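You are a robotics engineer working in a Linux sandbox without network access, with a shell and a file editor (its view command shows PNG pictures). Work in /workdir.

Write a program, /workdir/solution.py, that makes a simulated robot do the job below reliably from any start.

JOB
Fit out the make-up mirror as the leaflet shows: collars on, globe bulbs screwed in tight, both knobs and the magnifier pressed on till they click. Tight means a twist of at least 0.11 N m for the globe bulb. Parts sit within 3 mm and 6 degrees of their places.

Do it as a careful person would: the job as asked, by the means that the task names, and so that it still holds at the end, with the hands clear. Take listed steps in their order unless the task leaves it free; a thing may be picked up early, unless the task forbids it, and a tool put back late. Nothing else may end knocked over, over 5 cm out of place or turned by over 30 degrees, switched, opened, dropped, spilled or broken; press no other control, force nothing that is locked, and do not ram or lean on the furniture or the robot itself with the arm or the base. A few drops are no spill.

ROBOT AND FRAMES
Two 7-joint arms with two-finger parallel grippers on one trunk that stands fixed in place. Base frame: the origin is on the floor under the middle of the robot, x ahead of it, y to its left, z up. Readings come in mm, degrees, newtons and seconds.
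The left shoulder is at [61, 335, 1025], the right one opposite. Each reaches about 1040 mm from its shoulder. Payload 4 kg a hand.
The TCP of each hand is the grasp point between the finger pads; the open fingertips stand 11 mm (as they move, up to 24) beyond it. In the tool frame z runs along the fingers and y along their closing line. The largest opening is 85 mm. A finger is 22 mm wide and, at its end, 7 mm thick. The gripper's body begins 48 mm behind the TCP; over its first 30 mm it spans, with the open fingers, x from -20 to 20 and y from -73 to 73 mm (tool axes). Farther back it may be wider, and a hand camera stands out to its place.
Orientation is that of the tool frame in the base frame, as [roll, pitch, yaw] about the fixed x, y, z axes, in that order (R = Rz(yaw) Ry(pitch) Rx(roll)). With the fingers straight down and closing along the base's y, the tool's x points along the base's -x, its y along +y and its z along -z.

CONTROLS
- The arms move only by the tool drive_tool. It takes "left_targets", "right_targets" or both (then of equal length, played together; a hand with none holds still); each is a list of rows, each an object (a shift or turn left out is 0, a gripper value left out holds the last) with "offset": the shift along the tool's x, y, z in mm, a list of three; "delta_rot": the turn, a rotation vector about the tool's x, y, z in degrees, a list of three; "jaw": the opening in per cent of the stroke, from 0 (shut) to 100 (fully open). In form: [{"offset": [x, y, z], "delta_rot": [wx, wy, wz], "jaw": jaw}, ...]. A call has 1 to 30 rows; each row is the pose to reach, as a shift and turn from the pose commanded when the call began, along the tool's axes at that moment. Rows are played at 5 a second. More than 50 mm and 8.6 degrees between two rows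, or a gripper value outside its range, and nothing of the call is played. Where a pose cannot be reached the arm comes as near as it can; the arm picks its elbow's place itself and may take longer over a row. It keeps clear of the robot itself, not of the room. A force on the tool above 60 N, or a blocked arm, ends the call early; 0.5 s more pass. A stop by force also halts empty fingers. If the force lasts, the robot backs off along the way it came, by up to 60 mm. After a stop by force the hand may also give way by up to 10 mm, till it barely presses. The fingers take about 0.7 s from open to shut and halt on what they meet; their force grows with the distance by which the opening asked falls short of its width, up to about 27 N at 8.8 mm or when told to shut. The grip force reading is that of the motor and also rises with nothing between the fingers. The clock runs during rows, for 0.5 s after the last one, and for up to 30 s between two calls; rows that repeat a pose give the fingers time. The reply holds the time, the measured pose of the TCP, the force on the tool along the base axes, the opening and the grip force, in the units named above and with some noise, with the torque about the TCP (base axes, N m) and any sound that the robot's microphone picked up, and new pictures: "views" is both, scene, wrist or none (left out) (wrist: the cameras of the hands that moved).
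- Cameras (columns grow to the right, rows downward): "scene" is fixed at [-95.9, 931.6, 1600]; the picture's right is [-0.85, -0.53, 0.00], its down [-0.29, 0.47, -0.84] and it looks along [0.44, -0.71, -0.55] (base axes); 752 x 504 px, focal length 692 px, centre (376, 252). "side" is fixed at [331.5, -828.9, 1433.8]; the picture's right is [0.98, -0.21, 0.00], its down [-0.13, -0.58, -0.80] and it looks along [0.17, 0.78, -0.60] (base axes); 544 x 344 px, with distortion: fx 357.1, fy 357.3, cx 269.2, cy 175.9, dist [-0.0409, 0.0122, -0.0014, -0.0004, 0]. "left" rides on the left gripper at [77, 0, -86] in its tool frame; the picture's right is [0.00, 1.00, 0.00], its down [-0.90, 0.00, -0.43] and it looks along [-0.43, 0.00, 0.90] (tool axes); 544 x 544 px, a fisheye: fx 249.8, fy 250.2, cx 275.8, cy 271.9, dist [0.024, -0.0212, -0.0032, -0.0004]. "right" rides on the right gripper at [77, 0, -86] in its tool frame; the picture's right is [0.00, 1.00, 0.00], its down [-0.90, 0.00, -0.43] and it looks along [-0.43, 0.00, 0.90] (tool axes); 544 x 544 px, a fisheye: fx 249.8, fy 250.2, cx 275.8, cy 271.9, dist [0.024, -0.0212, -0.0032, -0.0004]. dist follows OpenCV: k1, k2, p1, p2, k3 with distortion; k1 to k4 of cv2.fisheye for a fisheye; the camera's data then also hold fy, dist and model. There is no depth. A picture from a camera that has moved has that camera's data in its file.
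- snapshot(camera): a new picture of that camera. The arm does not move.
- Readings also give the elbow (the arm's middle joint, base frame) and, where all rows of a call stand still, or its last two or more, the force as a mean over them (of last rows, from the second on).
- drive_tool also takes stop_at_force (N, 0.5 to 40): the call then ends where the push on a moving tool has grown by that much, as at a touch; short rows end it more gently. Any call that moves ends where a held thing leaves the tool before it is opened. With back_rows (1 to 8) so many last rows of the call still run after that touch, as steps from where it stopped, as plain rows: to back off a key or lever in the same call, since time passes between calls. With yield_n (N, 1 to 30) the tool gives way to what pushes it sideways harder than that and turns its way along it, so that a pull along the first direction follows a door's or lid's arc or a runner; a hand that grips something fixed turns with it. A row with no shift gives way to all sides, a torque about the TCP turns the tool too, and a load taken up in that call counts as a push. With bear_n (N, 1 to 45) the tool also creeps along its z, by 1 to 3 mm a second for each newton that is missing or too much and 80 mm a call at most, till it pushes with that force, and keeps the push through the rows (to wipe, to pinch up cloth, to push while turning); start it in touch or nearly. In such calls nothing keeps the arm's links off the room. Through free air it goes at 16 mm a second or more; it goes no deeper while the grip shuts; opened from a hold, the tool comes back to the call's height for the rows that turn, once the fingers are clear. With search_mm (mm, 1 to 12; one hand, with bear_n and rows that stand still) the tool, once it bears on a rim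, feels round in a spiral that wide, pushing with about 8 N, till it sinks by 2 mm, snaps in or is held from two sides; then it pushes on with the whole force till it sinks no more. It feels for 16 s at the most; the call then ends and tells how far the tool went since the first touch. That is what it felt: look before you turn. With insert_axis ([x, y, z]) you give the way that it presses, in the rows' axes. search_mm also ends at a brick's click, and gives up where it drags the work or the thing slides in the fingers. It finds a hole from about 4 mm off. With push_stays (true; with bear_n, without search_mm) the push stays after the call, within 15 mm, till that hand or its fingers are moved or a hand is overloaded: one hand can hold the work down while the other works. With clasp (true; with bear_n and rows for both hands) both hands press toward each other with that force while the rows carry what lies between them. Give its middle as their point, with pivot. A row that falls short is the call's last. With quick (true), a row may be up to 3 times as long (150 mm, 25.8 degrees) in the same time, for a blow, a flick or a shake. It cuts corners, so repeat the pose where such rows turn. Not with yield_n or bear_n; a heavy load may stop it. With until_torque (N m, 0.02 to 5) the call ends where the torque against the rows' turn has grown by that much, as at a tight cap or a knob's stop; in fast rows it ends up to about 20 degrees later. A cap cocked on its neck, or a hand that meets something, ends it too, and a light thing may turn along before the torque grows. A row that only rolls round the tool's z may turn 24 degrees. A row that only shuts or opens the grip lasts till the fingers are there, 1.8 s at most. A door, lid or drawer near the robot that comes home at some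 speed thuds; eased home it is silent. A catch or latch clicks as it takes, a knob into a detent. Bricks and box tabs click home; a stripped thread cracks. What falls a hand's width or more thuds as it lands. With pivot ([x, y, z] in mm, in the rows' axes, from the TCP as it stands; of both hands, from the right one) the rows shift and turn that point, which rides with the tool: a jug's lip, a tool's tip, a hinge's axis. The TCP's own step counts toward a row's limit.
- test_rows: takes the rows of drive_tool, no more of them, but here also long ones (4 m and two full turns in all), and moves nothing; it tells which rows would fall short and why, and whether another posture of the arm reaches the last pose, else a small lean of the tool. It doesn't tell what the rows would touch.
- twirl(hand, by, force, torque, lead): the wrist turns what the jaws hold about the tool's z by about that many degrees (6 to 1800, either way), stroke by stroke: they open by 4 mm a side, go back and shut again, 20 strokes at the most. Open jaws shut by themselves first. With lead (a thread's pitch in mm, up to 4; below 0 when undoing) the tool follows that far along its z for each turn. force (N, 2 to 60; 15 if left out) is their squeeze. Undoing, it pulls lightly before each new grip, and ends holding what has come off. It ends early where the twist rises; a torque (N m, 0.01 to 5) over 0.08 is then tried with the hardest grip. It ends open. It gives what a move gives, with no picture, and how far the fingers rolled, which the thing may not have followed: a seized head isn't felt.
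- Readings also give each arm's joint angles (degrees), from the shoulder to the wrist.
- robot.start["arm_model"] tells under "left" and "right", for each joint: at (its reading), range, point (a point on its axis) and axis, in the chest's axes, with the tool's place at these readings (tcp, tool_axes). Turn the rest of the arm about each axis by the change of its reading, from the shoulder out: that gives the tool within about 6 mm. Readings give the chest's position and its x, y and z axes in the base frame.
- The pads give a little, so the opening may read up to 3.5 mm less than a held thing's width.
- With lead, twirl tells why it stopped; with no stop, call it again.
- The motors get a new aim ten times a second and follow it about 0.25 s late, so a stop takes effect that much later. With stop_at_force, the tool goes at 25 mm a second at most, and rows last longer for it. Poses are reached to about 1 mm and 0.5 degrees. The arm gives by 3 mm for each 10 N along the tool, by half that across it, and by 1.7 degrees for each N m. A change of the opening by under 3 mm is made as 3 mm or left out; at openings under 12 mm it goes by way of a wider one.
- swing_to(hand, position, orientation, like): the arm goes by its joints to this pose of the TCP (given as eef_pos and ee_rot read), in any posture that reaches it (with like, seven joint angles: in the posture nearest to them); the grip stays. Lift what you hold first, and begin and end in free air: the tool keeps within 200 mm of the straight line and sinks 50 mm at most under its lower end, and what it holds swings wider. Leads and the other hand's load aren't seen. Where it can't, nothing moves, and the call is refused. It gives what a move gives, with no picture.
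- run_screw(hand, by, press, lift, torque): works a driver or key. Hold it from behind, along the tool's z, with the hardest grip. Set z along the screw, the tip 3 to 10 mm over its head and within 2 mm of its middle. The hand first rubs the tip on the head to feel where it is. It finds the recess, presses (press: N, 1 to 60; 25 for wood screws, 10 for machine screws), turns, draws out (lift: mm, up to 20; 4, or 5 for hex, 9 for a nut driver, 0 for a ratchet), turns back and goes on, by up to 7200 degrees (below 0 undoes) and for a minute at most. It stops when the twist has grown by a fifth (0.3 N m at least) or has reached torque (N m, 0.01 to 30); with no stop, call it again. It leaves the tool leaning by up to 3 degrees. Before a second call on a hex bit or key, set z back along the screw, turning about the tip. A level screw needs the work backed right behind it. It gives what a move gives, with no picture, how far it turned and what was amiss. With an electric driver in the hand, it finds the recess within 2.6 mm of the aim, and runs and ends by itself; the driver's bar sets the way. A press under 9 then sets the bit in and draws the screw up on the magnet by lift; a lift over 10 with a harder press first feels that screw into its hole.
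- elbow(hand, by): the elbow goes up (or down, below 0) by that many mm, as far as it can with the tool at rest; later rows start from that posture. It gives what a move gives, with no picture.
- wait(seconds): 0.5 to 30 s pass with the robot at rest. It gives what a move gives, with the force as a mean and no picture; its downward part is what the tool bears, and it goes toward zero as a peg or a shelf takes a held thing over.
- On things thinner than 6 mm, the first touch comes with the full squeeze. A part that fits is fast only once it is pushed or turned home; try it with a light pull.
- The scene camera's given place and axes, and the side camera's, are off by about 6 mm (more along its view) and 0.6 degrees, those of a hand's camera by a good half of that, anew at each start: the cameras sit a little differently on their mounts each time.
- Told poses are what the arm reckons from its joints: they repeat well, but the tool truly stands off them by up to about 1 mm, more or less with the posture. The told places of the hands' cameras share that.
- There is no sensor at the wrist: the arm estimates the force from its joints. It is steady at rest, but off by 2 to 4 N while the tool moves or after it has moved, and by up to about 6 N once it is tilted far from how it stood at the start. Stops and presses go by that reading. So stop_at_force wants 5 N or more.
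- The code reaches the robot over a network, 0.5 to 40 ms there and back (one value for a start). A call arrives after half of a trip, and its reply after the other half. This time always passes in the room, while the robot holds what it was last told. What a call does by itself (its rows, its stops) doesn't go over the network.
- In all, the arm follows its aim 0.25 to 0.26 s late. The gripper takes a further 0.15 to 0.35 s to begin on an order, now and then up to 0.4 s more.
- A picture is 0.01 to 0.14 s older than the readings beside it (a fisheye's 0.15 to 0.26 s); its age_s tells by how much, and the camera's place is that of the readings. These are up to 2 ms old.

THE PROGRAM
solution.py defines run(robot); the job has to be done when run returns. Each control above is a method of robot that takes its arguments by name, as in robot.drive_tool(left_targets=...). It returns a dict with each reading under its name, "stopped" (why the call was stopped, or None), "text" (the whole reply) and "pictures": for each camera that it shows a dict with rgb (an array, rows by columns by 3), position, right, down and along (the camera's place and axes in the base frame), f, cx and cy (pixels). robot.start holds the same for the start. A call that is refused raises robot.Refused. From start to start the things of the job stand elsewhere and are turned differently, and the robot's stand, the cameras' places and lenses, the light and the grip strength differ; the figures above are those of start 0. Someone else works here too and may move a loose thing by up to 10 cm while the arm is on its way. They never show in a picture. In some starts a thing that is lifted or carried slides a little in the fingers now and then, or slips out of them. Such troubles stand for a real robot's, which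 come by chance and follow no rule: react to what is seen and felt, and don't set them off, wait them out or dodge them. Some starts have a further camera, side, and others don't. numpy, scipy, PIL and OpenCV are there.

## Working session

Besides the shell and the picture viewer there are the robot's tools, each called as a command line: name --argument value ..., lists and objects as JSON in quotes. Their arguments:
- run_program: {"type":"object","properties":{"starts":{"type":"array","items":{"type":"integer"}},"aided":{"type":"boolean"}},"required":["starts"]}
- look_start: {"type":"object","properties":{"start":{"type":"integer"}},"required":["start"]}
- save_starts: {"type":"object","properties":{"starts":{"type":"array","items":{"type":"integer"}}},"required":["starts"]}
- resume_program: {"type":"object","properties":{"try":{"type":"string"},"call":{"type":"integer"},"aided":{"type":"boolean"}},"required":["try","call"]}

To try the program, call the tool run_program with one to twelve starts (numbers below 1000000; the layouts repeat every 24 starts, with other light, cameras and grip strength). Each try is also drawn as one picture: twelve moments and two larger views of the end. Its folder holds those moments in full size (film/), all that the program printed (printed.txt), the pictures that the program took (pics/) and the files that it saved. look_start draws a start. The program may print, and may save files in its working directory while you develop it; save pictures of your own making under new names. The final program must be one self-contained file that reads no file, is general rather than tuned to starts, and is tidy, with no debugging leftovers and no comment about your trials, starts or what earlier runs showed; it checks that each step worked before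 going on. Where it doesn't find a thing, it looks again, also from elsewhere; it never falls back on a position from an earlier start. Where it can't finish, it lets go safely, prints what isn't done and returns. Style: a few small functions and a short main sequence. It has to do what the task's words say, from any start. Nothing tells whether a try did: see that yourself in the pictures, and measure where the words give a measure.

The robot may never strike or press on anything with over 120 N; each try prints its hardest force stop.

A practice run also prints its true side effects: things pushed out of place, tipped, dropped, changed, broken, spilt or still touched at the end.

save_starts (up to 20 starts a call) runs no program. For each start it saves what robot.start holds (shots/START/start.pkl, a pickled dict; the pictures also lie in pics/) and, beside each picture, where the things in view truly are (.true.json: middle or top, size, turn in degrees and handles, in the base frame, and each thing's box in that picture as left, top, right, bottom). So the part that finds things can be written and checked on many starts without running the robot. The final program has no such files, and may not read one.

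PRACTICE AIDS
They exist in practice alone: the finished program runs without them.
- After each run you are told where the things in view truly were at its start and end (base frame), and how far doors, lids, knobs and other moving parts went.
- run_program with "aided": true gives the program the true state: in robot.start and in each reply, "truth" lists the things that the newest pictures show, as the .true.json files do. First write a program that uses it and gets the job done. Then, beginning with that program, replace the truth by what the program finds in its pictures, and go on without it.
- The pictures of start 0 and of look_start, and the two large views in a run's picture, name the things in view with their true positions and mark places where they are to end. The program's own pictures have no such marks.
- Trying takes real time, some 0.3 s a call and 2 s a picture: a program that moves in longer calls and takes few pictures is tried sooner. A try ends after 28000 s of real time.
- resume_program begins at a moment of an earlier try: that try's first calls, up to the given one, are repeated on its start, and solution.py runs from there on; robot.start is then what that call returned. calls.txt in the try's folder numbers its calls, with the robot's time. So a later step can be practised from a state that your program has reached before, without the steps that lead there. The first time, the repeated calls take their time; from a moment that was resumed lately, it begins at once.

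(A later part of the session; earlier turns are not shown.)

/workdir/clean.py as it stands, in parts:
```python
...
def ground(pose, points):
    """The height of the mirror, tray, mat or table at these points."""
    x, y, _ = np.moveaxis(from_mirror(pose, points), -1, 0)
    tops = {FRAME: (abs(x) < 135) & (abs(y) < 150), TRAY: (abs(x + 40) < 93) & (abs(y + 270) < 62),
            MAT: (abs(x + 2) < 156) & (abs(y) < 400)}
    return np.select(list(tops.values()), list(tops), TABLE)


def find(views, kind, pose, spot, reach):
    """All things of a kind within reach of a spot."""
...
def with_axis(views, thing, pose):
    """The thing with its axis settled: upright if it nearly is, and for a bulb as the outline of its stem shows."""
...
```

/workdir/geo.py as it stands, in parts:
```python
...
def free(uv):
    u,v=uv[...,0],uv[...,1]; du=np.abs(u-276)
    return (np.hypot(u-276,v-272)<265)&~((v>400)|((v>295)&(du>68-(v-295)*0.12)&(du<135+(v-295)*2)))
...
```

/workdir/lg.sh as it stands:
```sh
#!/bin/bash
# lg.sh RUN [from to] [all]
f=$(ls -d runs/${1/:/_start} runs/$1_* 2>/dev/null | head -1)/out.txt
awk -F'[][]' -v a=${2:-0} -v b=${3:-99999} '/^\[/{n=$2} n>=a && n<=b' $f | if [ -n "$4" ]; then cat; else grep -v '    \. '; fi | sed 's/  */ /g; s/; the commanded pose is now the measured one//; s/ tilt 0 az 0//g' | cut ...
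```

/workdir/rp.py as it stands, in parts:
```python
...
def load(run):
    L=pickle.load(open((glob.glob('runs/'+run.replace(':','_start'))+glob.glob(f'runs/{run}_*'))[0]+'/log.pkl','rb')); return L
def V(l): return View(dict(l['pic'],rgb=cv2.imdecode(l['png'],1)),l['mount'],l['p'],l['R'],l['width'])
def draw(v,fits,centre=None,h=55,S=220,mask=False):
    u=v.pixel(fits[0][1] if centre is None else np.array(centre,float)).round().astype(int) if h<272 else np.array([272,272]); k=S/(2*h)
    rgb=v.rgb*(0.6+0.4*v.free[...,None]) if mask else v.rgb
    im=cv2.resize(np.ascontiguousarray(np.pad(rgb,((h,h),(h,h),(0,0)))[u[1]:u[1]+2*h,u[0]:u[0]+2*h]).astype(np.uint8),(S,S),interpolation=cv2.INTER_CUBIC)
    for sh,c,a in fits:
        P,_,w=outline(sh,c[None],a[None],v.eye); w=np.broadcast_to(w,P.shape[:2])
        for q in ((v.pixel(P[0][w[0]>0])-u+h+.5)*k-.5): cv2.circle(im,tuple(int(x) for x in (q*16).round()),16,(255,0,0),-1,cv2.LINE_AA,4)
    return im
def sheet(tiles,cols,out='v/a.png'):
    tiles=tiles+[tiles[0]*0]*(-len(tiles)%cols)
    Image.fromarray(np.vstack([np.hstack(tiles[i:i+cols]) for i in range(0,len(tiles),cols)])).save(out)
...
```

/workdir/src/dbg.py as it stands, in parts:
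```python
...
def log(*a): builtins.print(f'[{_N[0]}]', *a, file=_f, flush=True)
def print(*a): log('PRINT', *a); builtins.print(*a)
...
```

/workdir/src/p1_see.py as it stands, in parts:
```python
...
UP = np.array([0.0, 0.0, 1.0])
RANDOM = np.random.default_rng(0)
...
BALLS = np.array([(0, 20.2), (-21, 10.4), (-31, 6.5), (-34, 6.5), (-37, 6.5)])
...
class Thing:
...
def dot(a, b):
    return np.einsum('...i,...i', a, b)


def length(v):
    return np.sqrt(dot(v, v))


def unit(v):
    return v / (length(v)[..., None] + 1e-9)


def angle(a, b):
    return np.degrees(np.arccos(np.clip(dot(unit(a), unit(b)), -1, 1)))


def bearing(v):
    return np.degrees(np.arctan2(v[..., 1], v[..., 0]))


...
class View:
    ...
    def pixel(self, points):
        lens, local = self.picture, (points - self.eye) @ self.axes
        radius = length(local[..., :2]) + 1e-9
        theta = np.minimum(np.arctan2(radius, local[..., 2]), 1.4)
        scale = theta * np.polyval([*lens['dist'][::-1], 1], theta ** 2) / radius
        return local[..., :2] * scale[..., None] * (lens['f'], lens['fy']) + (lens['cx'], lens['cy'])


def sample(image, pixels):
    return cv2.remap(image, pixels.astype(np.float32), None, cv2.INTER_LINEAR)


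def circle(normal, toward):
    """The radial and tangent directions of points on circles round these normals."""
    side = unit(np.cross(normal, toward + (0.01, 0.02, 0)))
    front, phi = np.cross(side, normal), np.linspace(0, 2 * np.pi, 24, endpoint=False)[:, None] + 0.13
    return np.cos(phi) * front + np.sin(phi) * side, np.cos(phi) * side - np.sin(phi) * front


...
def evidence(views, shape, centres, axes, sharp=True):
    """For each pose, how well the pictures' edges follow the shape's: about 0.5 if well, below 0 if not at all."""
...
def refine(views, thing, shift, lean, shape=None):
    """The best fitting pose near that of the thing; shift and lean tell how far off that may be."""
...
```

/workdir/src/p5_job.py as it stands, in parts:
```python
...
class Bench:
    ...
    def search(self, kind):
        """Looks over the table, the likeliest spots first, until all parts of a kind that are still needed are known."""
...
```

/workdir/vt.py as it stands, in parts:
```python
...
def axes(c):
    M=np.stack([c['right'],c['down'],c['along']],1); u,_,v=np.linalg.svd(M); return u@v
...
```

View /workdir/v/b.png

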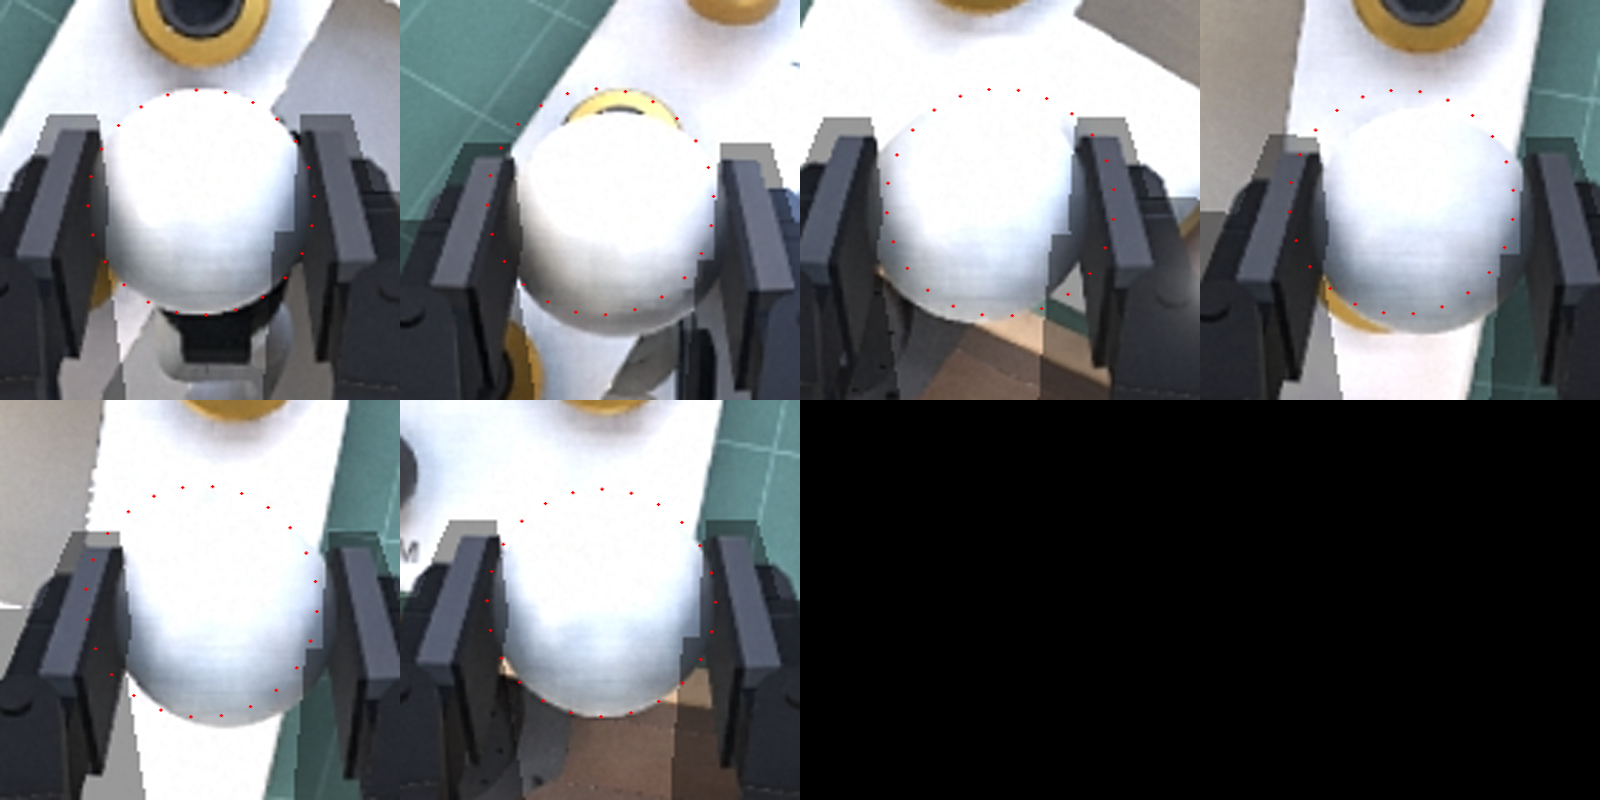

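```bash
cd /workdir && for s in 0 1 2 5 8 14; do echo == $s; ./lg.sh 016:$s | grep 'with_axis' | sed -E 's/refine with_axis stem pic //; s/moved \[0. 0. 0.\] [0-9.]+//' | python -c "
import sys,re
for l in sys.stdin:
    v=[float(x) for x in re.search(r'truth-seen \[(.*?)\]',l)[1].split()]
    if sum(x*x for x in v)>7: print(l.strip())
" | head -8; done
```

```text
== 0
[411] [66, 67] <bulb [ 610.4 -446.5 820.4] tilt 87 az -60 s 0.34>  truth-seen [ 1.6 1.1 -2.8] tilt 77
[421] [68, 69] <bulb [ 611.1 -446.5 819.7] tilt 91 az -66 s 0.24>  truth-seen [-0.2 0.5 -2.9] tilt 77
[772] [89, 90] <bulb [ 713.3 -107. 847.6] tilt 144 az 72 s 0.16>  truth-seen [ -64.2 -105.3 -16.4] tilt 0
== 1
== 2
== 5
[42] [7, 8] <bulb [719.1 225.4 817.8] tilt 149 az -13 s 0.22>  truth-seen [ -5.1 -448.8 -1.1] tilt 103
[421] [68, 69] <bulb [ 585.2 -479.2 819.4] tilt 91 az -61 s 0.25>  truth-seen [-0.3 0.7 -2.6] tilt 77
[547] [77, 78] <bulb [ 585.3 -479.2 819.3] tilt 75 az -41 s 0.17>  truth-seen [2.4 3.5 0.8] tilt 77
[837] [101, 102] <bulb [ 712.6 -211.1 821.7] tilt 103 az 71 s 0.31>  truth-seen [-0.9 0.2 2.6] tilt 103
[948] [108, 109] <bulb [ 712.6 -211.7 823.4] tilt 162 az -3 s 0.12>  truth-seen [ -0.8 -10.6 -7.8] tilt 103
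[974] [113, 114] <bulb [ 712.4 -211.7 823.9] tilt 173 az -51 s 0.25>  truth-seen [ -3.5 -11.4 -8.8] tilt 103
[984] [115, 116] <bulb [ 712.4 -211.7 823.2] tilt 164 az -3 s 0.13>  truth-seen [ -1.1 -10.4 -7.8] tilt 103
[1010] [120, 121] <bulb [ 712.4 -211.7 824.3] tilt 173 az -51 s 0.26>  truth-seen [ -3.4 -11.5 -9.2] tilt 103
== 8
[183] [29, 30] <bulb [710.7 95.2 850.4] tilt 149 az -17 s 0.13>  truth-seen [-204.9 -299.1 -39.7] tilt 78
[611] [74, 75] <bulb [ 487. -398.3 825.3] tilt 100 az -125 s 0.53>  truth-seen [ 1.2 0.6 -2.3] tilt 96
[728] [81, 82] <bulb [ 573.2 -165.5 857. ] tilt 149 az 83 s 0.17>  truth-seen [-72.4 -30.4 -46.2] tilt 78
[977] [100, 101] <bulb [ 512. -204.1 825.4] tilt 171 az -157 s 0.27>  truth-seen [-13.8 1.4 -16.2] tilt 78
== 14
[237] [36, 37] <bulb [733.6 197. 821.1] tilt 146 az 19 s 0.17>  truth-seen [ 9.7 -464.8 -4.1] tilt 103
[392] [60, 61] <bulb [ 735.2 -260.1 831.2] tilt 103 az 84 s 0.42>  truth-seen [ 3. 1.7 -6.9] tilt 103
[797] [90, 91] <bulb [ 685.9 -504.7 820.1] tilt 157 az -97 s 0.14>  truth-seen [-6.5 4.1 -3.1] tilt 131
[797] [90, 91] <bulb [ 736. -261.3 832.8] tilt 103 az 85 s 0.33>  truth-seen [ 2. 3. -8.6] tilt 103
[909] [97, 98] <bulb [ 739. -259. 825.3] tilt 112 az 83 s 0.32>  truth-seen [-0.7 0.1 -2.9] tilt 102
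```

```bash
cd /workdir && cat > sh1.py <<'E'
from rp import *
# sh1.py half size cols  run:start/idx[@x,y,z] ...
h,S,cols=map(int,sys.argv[1:4]); t=[]; Ls={}
for a in sys.argv[4:]:
    r,rest=a.split('/'); L=Ls.setdefault(r,None) or load(r); Ls[r]=L
    idx,_,c=rest.partition('@'); c=np.array(eval(c),float) if c else None
    for i in map(int,idx.split(',')):
        l=L[i]; t.append(draw(V(l),l['fits'],centre=c,h=h if (l['fits'] or c is not None) else 272,S=S))
sheet(t,cols)
E
python sh1.py 65 330 4 016:0/68,69@611,-440,819 016:5/77,78@585,-472,819 016:5/108,109,115,116@712,-220,823 016:14/90,91@685,-500,820 016:14/97,98@739,-265,825 016:8/100,101@505,-204,825 016:1/98,99@672,-257,825
```

```text
(no output)
```

View /workdir/v/a.png

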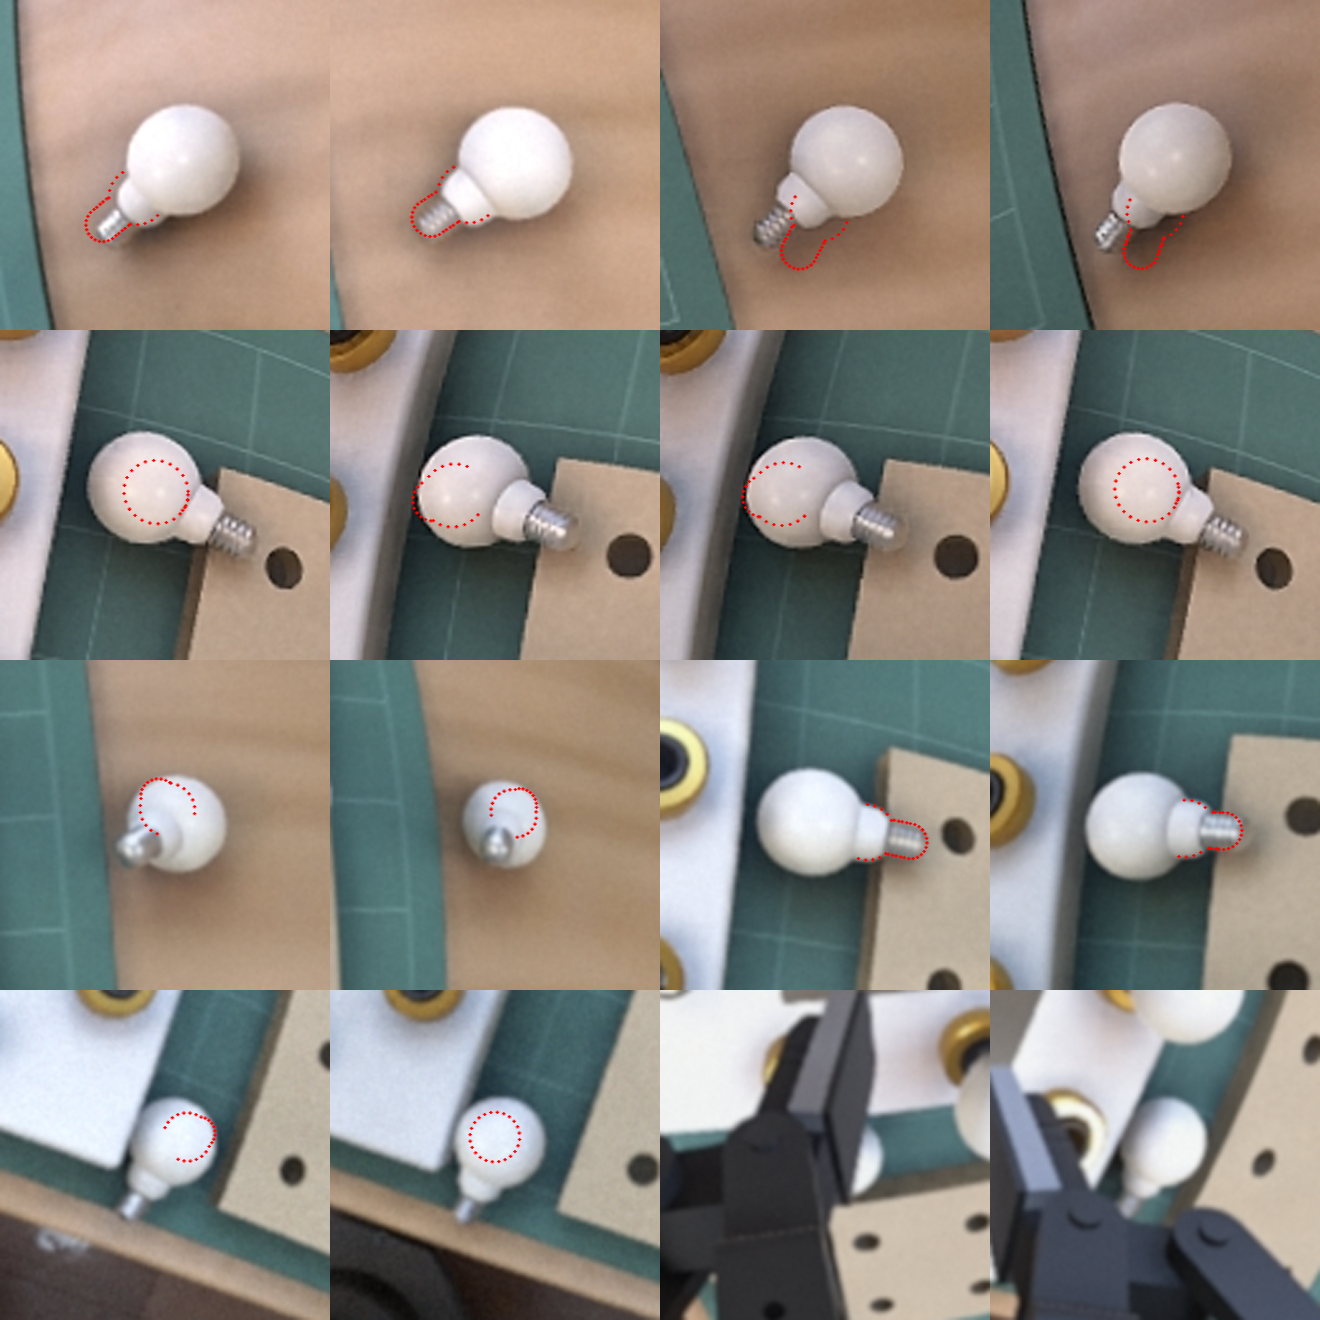

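```bash
cd /workdir && cat > mkbench.py <<'E'
from rp import *
cal=pickle.load(open('cal.pkl','rb')); cases=[]
def pack(l,mount): 
    pic={k:l[k] for k in ('position','right','down','along','f','fy','cx','cy','dist')} if 'pic' not in l else l['pic']
    return dict(pic=pic,png=l['png'] if 'png' in l else cv2.imencode('.png',l['rgb'])[1],mount=mount,p=l['p'],R=l['R'],width=l['width'])
for r in sorted(glob.glob('runs/01[01]_*')):
    L=pickle.load(open(r+'/log.pkl','rb'))
    C=[l for l in L if l['tag']=='close' and l['side']=='right']
    for a,b in zip(C[::2],C[1::2]):
        ls=[pack(l,cal[r,'right'][3:]) for l in (a,b)]; t=a['thing']; pose=cal[r,'right'][:3]
        F=find([V(l) for l in ls],'bulb',pose,np.array(t['centre']),30); f=max(F,key=lambda f:f.score)
        cases.append(dict(name=r[5:],ls=ls,globe=f.centre,truth=np.array(t['centre']),tilt=t['tilt'],pose=pose))
for r in sorted(glob.glob('runs/01[56]_*')):
    L=pickle.load(open(r+'/log.pkl','rb')); seen={}
    for i,(a,b) in enumerate(zip(L,L[1:])):
        for sh,c,ax in a['fits']:
            if sh=='stem' and any(s=='stem' and (c==c2).all() for s,c2,_ in b['fits']):
                ts=[t for t in b['truth']+a['truth'] if 'bulb' in t['name'] and abs(length(t['centre']-c)-12)<5 and t['tilt']>30]
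                if not ts: continue
                k=tuple(ts[0]['centre']); seen[k]=seen.get(k,0)+1
                if seen[k]>5: continue
                m=[t for l in L for t in l['truth'] or [] if 'mirror' in t['name']][0]['centre']
                cases.append(dict(name=r[5:]+f'/{i}',ls=[pack(l,l['mount']) for l in (a,b)],globe=c,truth=np.array(ts[0]['centre']),tilt=ts[0]['tilt'],pose=np.array([m[0],m[1],0.])))
pickle.dump(cases,open('bench.pkl','wb')); print(len(cases))
E
python mkbench.py
cat > b1.py <<'E'
from rp import *
cases=pickle.load(open('bench.pkl','rb'))
for c in cases: c['vs']=[V(l) for l in c['ls']]
def run(f,show=True,name=''):
    E=[];tiles=[]
    for c in cases:
        ax=f(c); d=c['globe']-c['truth']
        e=angle(ax,UP)-c['tilt']; az=((bearing(ax)-bearing(d)+180)%360-180)*np.sin(np.radians(c['tilt'])); E.append((e,az))
        if abs(e)>6 or abs(az)>12:
            if show: print(c['name'],c['tilt'],round(e,1),round(az,1),end='; ')
            tiles+=[draw(v,[('stem',c['globe'],ax)],c['globe']-10*unit(d),h=55,S=200) for v in c['vs']]
    E=abs(np.array(E)); print('\n',name,'tilt err pct',np.percentile(E[:,0],[50,80,90,95,100]),'az',np.percentile(E[:,1],[50,90,100]),'bad',len(tiles)//2)
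    if tiles and show: sheet(tiles[:32],8)
if __name__=='__main__':
    run(lambda c: with_axis(c['vs'],Thing('bulb',c['globe'],UP),c['pose']).axis)
E
time python b1.py
```

```text
125
011_start14 103 10.0 5.8; 015_start0/58 77 11.1 6.7; 015_start0/60 77 8.1 -2.6; 015_start0/69 78 8.1 -3.0; 015_start0/69 78 -7.9 17.4; 015_start0/78 77 6.3 -3.8; 015_start0/105 78 10.6 0.3; 016_start0/66 77 10.0 8.7; 016_start0/68 77 6.9 -2.6; 016_start1/54 77 8.1 -1.5; 016_start14/60 103 -0.0 -15.9; 016_start14/90 131 26.2 -30.9; 016_start5/68 77 13.7 0.4; 016_start5/77 77 -1.8 18.9; 016_start5/87 103 9.5 0.7; 016_start5/113 103 69.9 -114.6; 016_start5/133 102 48.1 109.9; 016_start5/135 102 49.7 -172.8; 016_start5/177 102 49.5 175.9; 016_start5/212 102 50.1 -174.9; 016_start5/214 102 64.1 65.4; 016_start8/100 78 93.7 -141.4; 
  tilt err pct [ 2.   3.7  9.8 43.7 93.7] az [  3.    9.3 175.9] bad 22
real	0m41.700s
user	0m38.449s
sys	0m3.530s
```

```bash
cd /workdir && cat > b2.py <<'E'
from b1 import *
def feats(v,globe):
    lg=np.log(cv2.GaussianBlur(v.rgb,None,0.7)+15); grey=lg.mean(2); ch=lg-grey[...,None]
    px=v.pixel(globe+10*circle(UP,UP)[0])[None]
    tint=np.median(sample(ch,px)[0],0); g0=np.median(sample(grey,px))
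    neutral=np.exp(-dot(ch-tint,ch-tint)/0.12**2)
    return neutral,grey-g0
if __name__=='__main__':
    tiles=[]
    for n in ['011_start14','015_start0/58','016_start0/68','016_start14/90','016_start5/77','016_start5/113','016_start5/135','016_start5/212','016_start8/100','016_start1/54']:
        c=[c for c in cases if c['name']==n][0]; v=c['vs'][0]; a,b=feats(v,c['globe'])
        u=v.pixel(c['globe']-10*unit(c['globe']-c['truth'])).round().astype(int); h=45
        cr=lambda im: cv2.resize(np.clip(np.pad(im,((h,h),(h,h),(0,0)))[u[1]:u[1]+2*h,u[0]:u[0]+2*h],0,255).astype(np.uint8),(200,200),interpolation=cv2.INTER_CUBIC)
        g3=lambda x: np.dstack([x]*3)
        tiles+=[cr(v.rgb),cr(g3(a*255)),cr(g3(a*255*np.clip(-b/0.4,0,1)*np.clip((b+1.6)/0.5,0,1)))]
    sheet(tiles,6)
E
python b2.py
```

```text
(no output)
```

View /workdir/v/a.png

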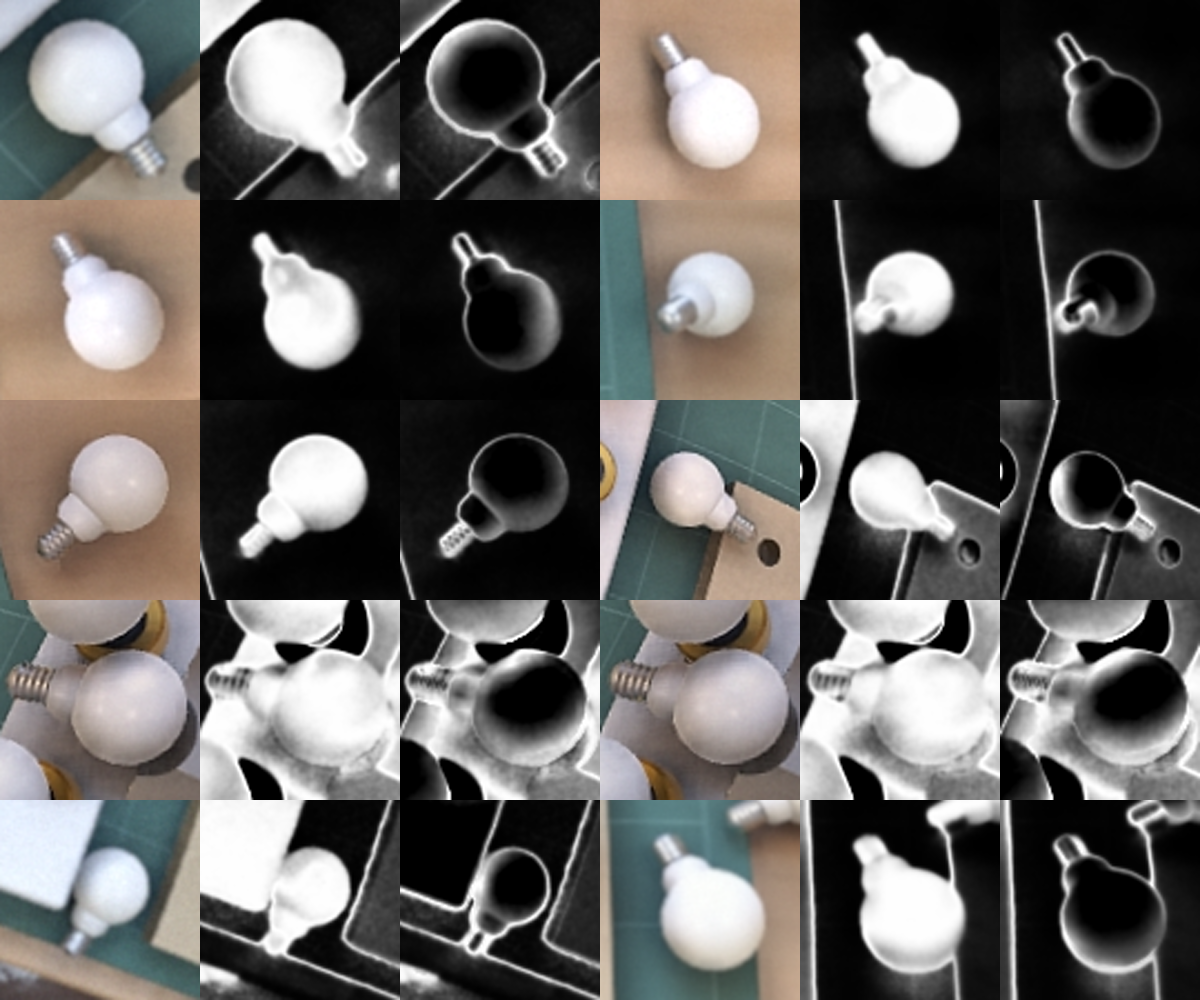

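```bash
cd /workdir && cat > b3.py <<'E'
from b1 import *
import copy
def edges(v,img,floor):
    gx, gy = (cv2.Scharr(img, -1, *order) / 32 for order in ((1, 0), (0, 1)))
    a, b = dot(gx, gx) - dot(gy, gy), 2 * dot(gx, gy)
    strongest = cv2.dilate(np.hypot(a, b), None) + floor
    w=copy.copy(v); w.sharp=(np.dstack([a / strongest, b / strongest, np.ones_like(a)]) * v.free[..., None]).astype(np.float32); w.blurred=cv2.GaussianBlur(w.sharp,None,1.5); return w
def prep(c,sig=0.12,lum=0.0,floor=0.002):
    out=[]
    for v in c['vs']:
        lg=np.log(cv2.GaussianBlur(v.rgb,None,0.7)+15); grey=lg.mean(2); ch=lg-grey[...,None]
        tint=np.median(sample(ch,v.pixel(c['globe']+10*circle(UP,UP)[0])[None])[0],0)
        pale=np.exp(-dot(ch-tint,ch-tint)/sig**2)
        rough=np.tanh(cv2.GaussianBlur(abs(grey-cv2.GaussianBlur(grey,None,2)),None,1)/0.05)
        out.append((v,pale,rough))
    return out
def interior(c,P,axes,wp=1,wr=1,wo=0):
    tot=0
    for v,pale,rough in P:
        radial=circle(unit(v.eye-c['globe']),UP+0.3)[0][::3]
        pts=lambda balls,share: np.hstack([c['globe']+al*axes[:,None]+share*r*radial for al,r in balls])
        tot=tot+wp*sample(pale,v.pixel(pts(BALLS[1:],0.75))).mean(1)+wr*sample(rough*pale,v.pixel(pts(BALLS[2:],0.45))).mean(1)
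    return tot/len(P)
def climb(score,size):
    mean, spread = np.zeros(size), np.eye(size)
    for step in range(10):
        tries = mean + RANDOM.standard_normal((160, size)) @ spread
        best = tries[np.argsort(0.002*dot(tries,tries)-score(tries,step>2))[:16]]
        spread = np.linalg.cholesky((best - mean).T @ (best - mean) / len(best) + 1e-6 * np.eye(size)).T
        mean = best.mean(0)
    return mean
AX=unit(RANDOM.standard_normal((3000,3)))
def est(c,wp=1,wr=1,we=1,sig=0.12,pe=0,fine=None):
    P=prep(c,sig); tips=c['globe']-42*AX; axes=AX[tips[:,2]>ground(c['pose'],tips)-6]
    vs=[edges(v,np.dstack([np.sqrt(cv2.GaussianBlur(v.rgb,None,0.7)+10),pe*pale]).astype(np.float32),0.03 if not pe else 0.2) for v,pale,_ in P] if pe else c['vs']
    sc=lambda axes,sharp,wp,wr,we: interior(c,P,axes,wp,wr)+we*evidence(vs,'stem',c['globe']+0*axes,axes,sharp)
    g=axes[sc(axes,False,wp,wr,we).argmax()]
    f=fine or (wp,wr,we)
    return unit(g+0.07*climb(lambda t,s: sc(unit(g+0.07*t),s,*f),3))
if __name__=='__main__':
    for k in [dict(),dict(we=0),dict(wr=0.5),dict(pe=12),dict(pe=12,fine=(1,0,1)),dict(fine=(1,0,1))]:
        run(lambda c: est(c,**k),show=False,name=k)
E
time python b3.py
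```

```text
 {} tilt err pct [ 2.3  4.6  8.  10.9 20.3] az [ 2.7  6.8 57.9] bad 23

 {'we': 0} tilt err pct [ 5.2 10.3 21.2 35.5 62.7] az [  2.9  17.  149. ] bad 53

 {'wr': 0.5} tilt err pct [ 1.9  5.4  9.7 11.3 82.9] az [  2.9   7.3 175.3] bad 25

 {'pe': 12} tilt err pct [ 3.1  4.5  5.9  8.2 16.9] az [ 2.6  6.8 61.2] bad 13

 {'pe': 12, 'fine': (1, 0, 1)} tilt err pct [ 2.7  4.5  6.   8.3 13.7] az [ 2.6  6.8 64.2] bad 14

 {'fine': (1, 0, 1)} tilt err pct [ 1.8  3.6  6.9  9.8 23.8] az [ 2.9  7.  60.6] bad 16
real	3m34.438s
user	3m24.668s
sys	0m10.841s
```

```bash
cd /workdir && cat > lay.py <<'E'
import json,glob,numpy as np
def things(s):
    seen={}
    for f in glob.glob(f'shots/{s}/pics/*.true.json'):
        for t in json.load(open(f))['things']: seen[(t['name'],tuple(t['centre']))]=t
    return list(seen.values())
if __name__=='__main__':
  for s in range(24):
    T=things(s); m=np.array([t for t in T if 'mirror' in t['name']][0]['centre'])
    print(s,m[:2].astype(int),len(T),' '.join(f"({t['centre'][0]-m[0]:.0f},{t['centre'][1]-m[1]:.0f},{t['centre'][2]-800:.0f})t{t['tilt']}" for t in T if 'bulb' in t['name'] and (t['tilt']>3 or t['centre'][2]!=841)))
E
python lay.py
```

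```text
0 [625  20] 16 (-19,-455,17)t77 (-115,-462,17)t77
1 [725 -80] 16 (-58,-179,22)t77 (-18,-410,17)t79 (-72,-367,22)t77
2 [673 -74] 16 (-143,-349,20)t69 (-19,-378,22)t77
3 [725 -80] 16 (39,-191,21)t78 (-118,-446,17)t77 (29,-386,22)t77
4 [725  20] 16 (-35,-367,21)t71 (-106,-380,21)t71
5 [675 -30] 16 (33,-192,27)t103 (46,-379,22)t77 (-96,-438,17)t77
6 [625 -30] 16 (-106,-376,22)t77 (28,-442,17)t77
7 [725  20] 16 (-105,-188,26)t102 (-10,-378,22)t77 (-118,-376,22)t77
8 [625 -30] 16 (-125,-172,21)t78 (-130,-358,25)t96 (-61,-361,22)t77 (90,-286,22)t77
9 [625  70] 16 (-138,-194,21)t78 (29,-190,26)t102 (-48,-373,22)t77 (81,-367,22)t77
10 [675 -80] 16 (-37,-191,26)t102 (28,-191,26)t102 (-53,-346,26)t102 (-115,-378,22)t77 (9,-414,17)t77
11 [675 -80] 16 (-23,-396,19)t63 (-113,-340,37)t0
12 [625 -80] 16 (36,-398,19)t63 (-117,-351,27)t102 (-147,-443,17)t77
13 [725  20] 16 (-90,-451,17)t77 (15,-358,26)t98
14 [725 -80] 16 (12,-190,27)t103 (-45,-416,28)t131 (-119,-366,22)t77
15 [675 -80] 16 (-50,-368,22)t77 (13,-440,17)t77 (-125,-388,19)t63
16 [625  20] 16 (-103,-357,21)t71 (-27,-376,21)t71
17 [625  20] 16 (-50,-487,17)t77 (-77,-443,17)t77
18 [675 -30] 16 (49,-394,19)t63 (-104,-409,27)t130 (-53,-355,21)t78
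19 [725 -80] 16 (-73,-374,21)t71 (50,-379,21)t71
20 [725 -30] 16 (-49,-190,26)t98 (-125,-349,26)t102 (-18,-420,17)t79 (31,-360,22)t77
21 [725 -80] 16 (-48,-181,22)t77 (30,-189,27)t103 (-117,-372,22)t77 (10,-391,22)t77
22 [675  70] 16 (-46,-349,21)t78 (41,-372,22)t77 (-148,-396,18)t85
23 [ 675 -130] 16 (41,-364,22)t77 (-40,-358,22)t77 (-117,-364,21)t78
```

```bash
cd /workdir && W=250 ./lg.sh 016:1 986 995 all | grep -v overview;  W=250 ./lg.sh 016:1 1070 1085 all | grep -v overview; W=250 ./lg.sh 016:14 66 82 all | grep -v overview | head -22
```

```text
[986] refine with_axis stem pic [95, 96] <bulb [ 679.4 -257.1 825.3] tilt 76 az 6 s 0.71> moved [0. 0. 0.] 3.5 truth-seen [-0.8 -0.6 -0.3] tilt 77
[986] < scan 
 <bulb [ 679.4 -257.1 825.3] tilt 76 az 6 s 0.54>
[986] > lay_out <bulb [ 679.4 -257.1 825.3] tilt 76 az 6 s 0.54> <bulb [ 671.3 -198.9 886. ] s 0.00>
[986] > pick (<bulb [ 679.4 -257.1 825.3] tilt 76 az 6 s 0.54>, right, <grip tilt 90 w 21 c 8.0>, R(lean 15 to 21 yaw 7), R(lean 14 to -114 yaw -134))
[987] . drive r 1 t 1607.2 [576.7, -330.3, 944.1] w 33.2 F [ 0.6 1.1 -1.7] Mz -0.13 q [-17 26 -22 97 11 44 -1]
[988] . drive r 4 t 1608.5 [647.6, -261.5, 943.7] w 33.2 F [0.1 1.5 0.4] Mz -0.14 q [ -8 35 -21 82 11 50 -7]
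[989] . drive r 3 t 1609.6 [646.4, -261.4, 879.3] w 33.2 F [-0.4 0.7 0.4] Mz -0.12 q [ -7 39 -19 87 12 42 -8]
[990] . drive r 1 t 1610.4 [646.4, -261.7, 879.4] w 33.2 F [-0.2 0.7 0.4] Mz -0.11 q [ -7 39 -19 87 12 42 -8]
[991] refine pick pic [97] <bulb [ 679.3 -257.1 825.3] tilt 76 az 6 s 0.64> moved [-0.1 0. 0. ] 0.0 truth-seen [-0.7 -0.6 -0.3] tilt 77
[992] . drive r 2 t 1611.3 [646.9, -262.0, 857.7] w 33.2 F [-1.8 1.2 1.9] Mz -0.09 q [ -7 41 -20 88 15 38 -10]
[993] . drive r 20 {'stop_at_force': 10} t 1615.5 [646.9, -262.3, 843.1] w 33.2 F [0.9 1. 4.4] Mz 0.01 q [ -7 42 -19 89 16 36 -11] !! stopped in row 18 (right hand): the force on the tool changed by as much as was asked; the commanded pose now lies o
[993] TROUBLE the fingers met something on their way down
[993] > recover
[994] . drive r 1 t 1616.6 [647.3, -265.0, 842.4] w 45.2 F [ 0.8 -1.5 1. ] Mz -0.12 q [ -7 42 -19 89 16 36 -10]
[995] . drive r 3 t 1617.8 [646.8, -262.7, 888.1] w 45.2 F [-0.2 1.6 -0.7] Mz -0.11 q [ -8 39 -20 86 14 43 -9]
[1070] refine with_axis stem pic [111, 112] <bulb [ 679. -256.7 824.8] tilt 77 az 7 s 0.72> moved [0. 0. 0.] 0.6 truth-seen [-0.3 -1. -0.2] tilt 77
[1070] < scan 
 <bulb [ 679. -256.7 824.8] tilt 77 az 7 s 0.54>
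[1070] > lay_out <bulb [ 679. -256.7 824.8] tilt 77 az 7 s 0.54> <bulb [ 671. -198.7 886. ] s 0.00>
[1070] > pick (<bulb [ 679. -256.7 824.8] tilt 77 az 7 s 0.54>, right, <grip tilt 90 w 21 c 8.0>, R(lean 13 to 22 yaw 7), R(lean 14 to -114 yaw -134))
[1071] . drive r 1 t 1734.5 [560.8, -211.1, 945.6] w 32.9 F [-1. 2.1 -0.4] Mz -0.19 q [ 3 25 -16 98 13 44 -18]
[1072] . drive r 4 t 1735.8 [647.1, -262.2, 945.1] w 32.9 F [-0.5 0.7 0.3] Mz -0.2 q [ -6 36 -18 79 8 54 -5]
[1073] . drive r 3 t 1737.0 [646.8, -260.5, 879.1] w 32.9 F [0.2 2.9 0.8] Mz -0.18 q [ -5 40 -16 85 10 44 -6]
[1074] . drive r 1 t 1737.7 [646.8, -260.5, 879.2] w 32.9 F [0.4 3. 0.6] Mz -0.18 q [ -5 40 -16 85 10 44 -6]
[1075] refine pick pic [113] <bulb [ 679.1 -256.7 824.8] tilt 77 az 7 s 0.64> moved [0.2 0. 0. ] 0.0 truth-seen [-0.5 -1. -0.2] tilt 77
[1076] . drive r 2 t 1738.7 [646.5, -261.6, 859.1] w 32.9 F [ 0.7 0.2 -1.3] Mz -0.08 q [ -6 42 -17 86 12 42 -7]
[1077] . drive r 20 {'stop_at_force': 10} t 1743.2 [646.6, -262.2, 833.7] w 32.9 F [ 0. -0.4 2.6] Mz 0.1 q [ -5 44 -16 87 12 38 -7]
[1078] . drive r 1 t 1744.3 [646.5, -262.1, 833.6] w 19.2 F [-0.1 0.7 1.8] Mz 0.12 q [ -5 44 -16 87 12 38 -7]
[1078] > set_down (<bulb [ 679. -256.7 824.8] tilt 77 az 7 s 0.54>, right, <grip tilt 90 w 21 c 8.0>, R(lean 13 to 22 yaw 7), R(lean 14 to -114 yaw -134)) [ 708.5 -536.8 829.6] R(lean 14 to -114 yaw -134)
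[1079] . drive r 2 t 1745.3 [646.5, -261.7, 864.8] w 19.2 F [-1.6 0.8 -2.1] Mz -0.27 q [ -6 41 -17 86 11 42 -6]
[1080] . drive r 22 t 1750.2 [708.9, -536.8, 864.8] w 19.2 F [-2.4 1.5 0.4] Mz 0.14 q [ -5 65 26 33 -9 86 -117]
[1081] . drive r 2 t 1751.1 [708.2, -537.0, 845.1] w 19.2 F [-2.1 0.8 -1.4] Mz 0.07 q [ -5 66 26 35 -10 83 -117]
[1082] . drive r 20 {'stop_at_force': 6} t 1755.7 [708.4, -536.8, 828.0] w 19.2 F [-3.2 -0.1 1.8] Mz 0.32 q [ -5 67 26 36 -10 81 -117]
[1083] . drive r 1 t 1756.8 [708.4, -536.8, 828.0] w 31.2 F [-3.2 -0.2 1.5] Mz 0.29 q [ -5 67 26 36 -10 81 -117]
[1084] . drive r 3 t 1757.9 [707.9, -536.8, 872.8] w 31.2 F [-1.1 1.8 0.4] Mz 0.02 q [ -5 65 26 32 -9 87 -116]
[1084] > put_on bulb(-55, -118)
[1084] > scan [ 686.6 -560.7 820.7]
[1085] . drive r 1 t 1759.9 [708.0, -536.8, 872.7] w 85.1 F [-1.1 1.9 0.3] Mz 0.01 q [ -5 65 26 32 -9 87 -116]
[66] . drive l 20 {'stop_at_force': 6} t 108.9 [626.2, -79.6, 867.4] w 52.1 F [-0.7 -1.4 0.5] Mz 0.21 q [ 30 52 -13 61 11 53 -2]
[67] . drive l 20 {'stop_at_force': 24} t 112.1 [626.3, -79.6, 867.3] w 52.1 F [-0.8 -1.2 -0.2] Mz 0.16 q [ 30 52 -13 62 11 52 -2] !! stopped in row 14 (left hand): the force on the tool changed by as much as was asked; the commanded pose now lies on
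[68] . drive l 1 t 113.3 [626.8, -80.5, 866.1] w 64.8 F [ 0.7 -0.9 0. ] Mz 0.08 q [ 30 52 -12 61 11 53 -2]
[69] . drive l 3 t 114.4 [626.7, -79.5, 911.3] w 64.3 F [ 0.6 -1.4 -0.5] Mz 0.18 q [ 30 50 -13 57 11 59 -1]
[69] > inspect left magnifier(-98, 0)
[70] . drive l 1 t 115.5 [626.7, -79.4, 911.4] w 85.2 F [ 0.6 -1.4 -0.4] Mz 0.18 q [ 30 50 -13 57 11 59 -1]
[71] . drive l 3 t 116.7 [626.7, -79.8, 966.7] w 85.2 F [ 0.4 -0.4 -0.8] Mz 0.19 q [ 30 48 -13 51 10 67 0]
[72] . drive l 3 t 117.8 [684.3, -43.2, 965.1] w 85.2 F [-1.2 -0.7 1.1] Mz 0.14 q [ 26 48 -11 51 9 61 -4]
[73] . drive l 2 t 118.8 [683.7, -44.9, 966.3] w 85.2 F [ 0. -0.4 0.7] Mz 0.1 q [ 27 48 -11 51 10 61 -4]
[74] . drive l 1 t 119.5 [683.8, -44.9, 966.4] w 85.2 F [ 0.1 -0.4 0.7] Mz 0.09 q [ 27 48 -11 51 10 61 -4]
[75] register [13] [724.8 -80.6 -0.1] moved [0.3 0.3 0. ] n 6 
[75] refine inspect pic [13] <magnifier [626.7 -80.6 843.8] s 0.44> moved [-0.2 -0.2 0.8] 0.0 truth-seen [ 0.3 -0.4 1.2] tilt 0
[75] < inspect 0.81
[75] > press magnifier(-98, 0)
[76] . drive l 3 t 120.9 [641.3, -18.7, 1000.6] w 85.2 F [ 0.1 -0.8 -0.4] Mz 0.11 q [ 25 40 -11 62 9 59 -5]
[77] . swing l 0 {'hand': 'left', 'position': [450, 430, 1030], 'orientation': [180, -15, 0]} t 123.7 [449.9, 430.3, 1030.1] w 85.2 F [ 1.5 -2.3 -0.1] Mz 0.11 q [-20 4 -1 107 -6 54 22]
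[78] . drive r 1 t 125.7 [449.7, -430.1, 1030.1] w 0.0 F [-0.1 0. -2. ] Mz -0.02 q [-43 6 -27 106 -2 54 17]
[79] . drive r 10 t 128.4 [633.0, -77.8, 1029.8] w 0.0 F [-1.2 1.6 -0.1] Mz -0.09 q [ 10 41 -32 55 23 78 -16]
[80] . drive r 5 t 129.9 [632.7, -78.5, 888.0] w 0.0 F [-0.1 0.8 -0.5] Mz 0.0 q [ 9 47 -29 72 27 58 -22]
[81] . drive r 20 {'stop_at_force': 38} t 134.5 [633.4, -78.0, 878.2] w 0.0 F [-7.9 -4.1 29. ] Mz 0.04 q [ 10 48 -29 72 27 56 -22] !! heard: snap
[82] . drive r 3 t 135.6 [633.3, -78.3, 903.8] w 0.0 F [ 0.4 -1.2 -0.6] Mz 0.1 q [ 10 46 -29 70 26 60 -21]
```

```bash
cd /workdir && cat > b4.py <<'E'
from rp import *
import collections
# collar score at each socket from overview pictures, by whether a bulb is in it
out=collections.defaultdict(list)
for s in (0,1,2,8,14):
    L=load(f'016:{s}')
    for l in L:
        if l['width']>80 and len(l['fits'])==1 and l['fits'][0][0]=='bulb' and l['truth']:
            v=V(l); T=l['truth']
            for t in T:
                if 'collar' in t['name']:
                    c=np.array(t['centre'])+(0,0,.5); b=[u for u in T if 'bulb' in u['name'] and length((u['centre']-c)[:2])<5]
                    f=refine([v],Thing('collar',c,UP),(0.7,0.7,0),0); out['bulb' if b else 'open'].append(f.score)
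                    if b: out['globe'].append(refine([v],Thing('bulb',np.array(b[0]['centre'])+12*UP,UP),(0.7,0.7,0),0).score)
for k in out: print(k,len(out[k]),(100*np.percentile(out[k],[0,5,25,50,75,95,100])).round())
E
python b4.py; for s in 0 1 2 5 8 14; do ./lg.sh 016:$s | grep -A1 -E '^\[[0-9]+\] register \[[0-9]+\] ' | grep -B1 'refine inspect' | grep -o 'n [0-9]* ' | tr -d 'n\n'; echo; done
```

```text
open 150 [18. 24. 42. 61. 64. 67. 68.]
bulb 198 [ 3.  8. 13. 18. 30. 40. 43.]
globe 198 [ 9. 41. 50. 52. 55. 57. 60.]
 6  8  8  8  8  8  8  8  8  9  8  9  8  8  8  9  9  7  9  8  8 
 7  8  9  9  8  8  8  8  8  9  9  9  8  9  9  9  9  9  9  8  8 
 6  7  8  8  8  8  8  8  8  8  9  9  8  8  8  8  8  7  9  8  8 
 6  7  8  8  8  8  9  8  9  9  8  9  9  8  8  8  9  9  9  9 
 6  7  8  8  8  8  8  8  8  8  8  8  8  8  8  8  8  7  8 
 6  8  8  9  8  9  8  8  9  8  8  8  8  8  8  8  8  7  8  7  6 
```

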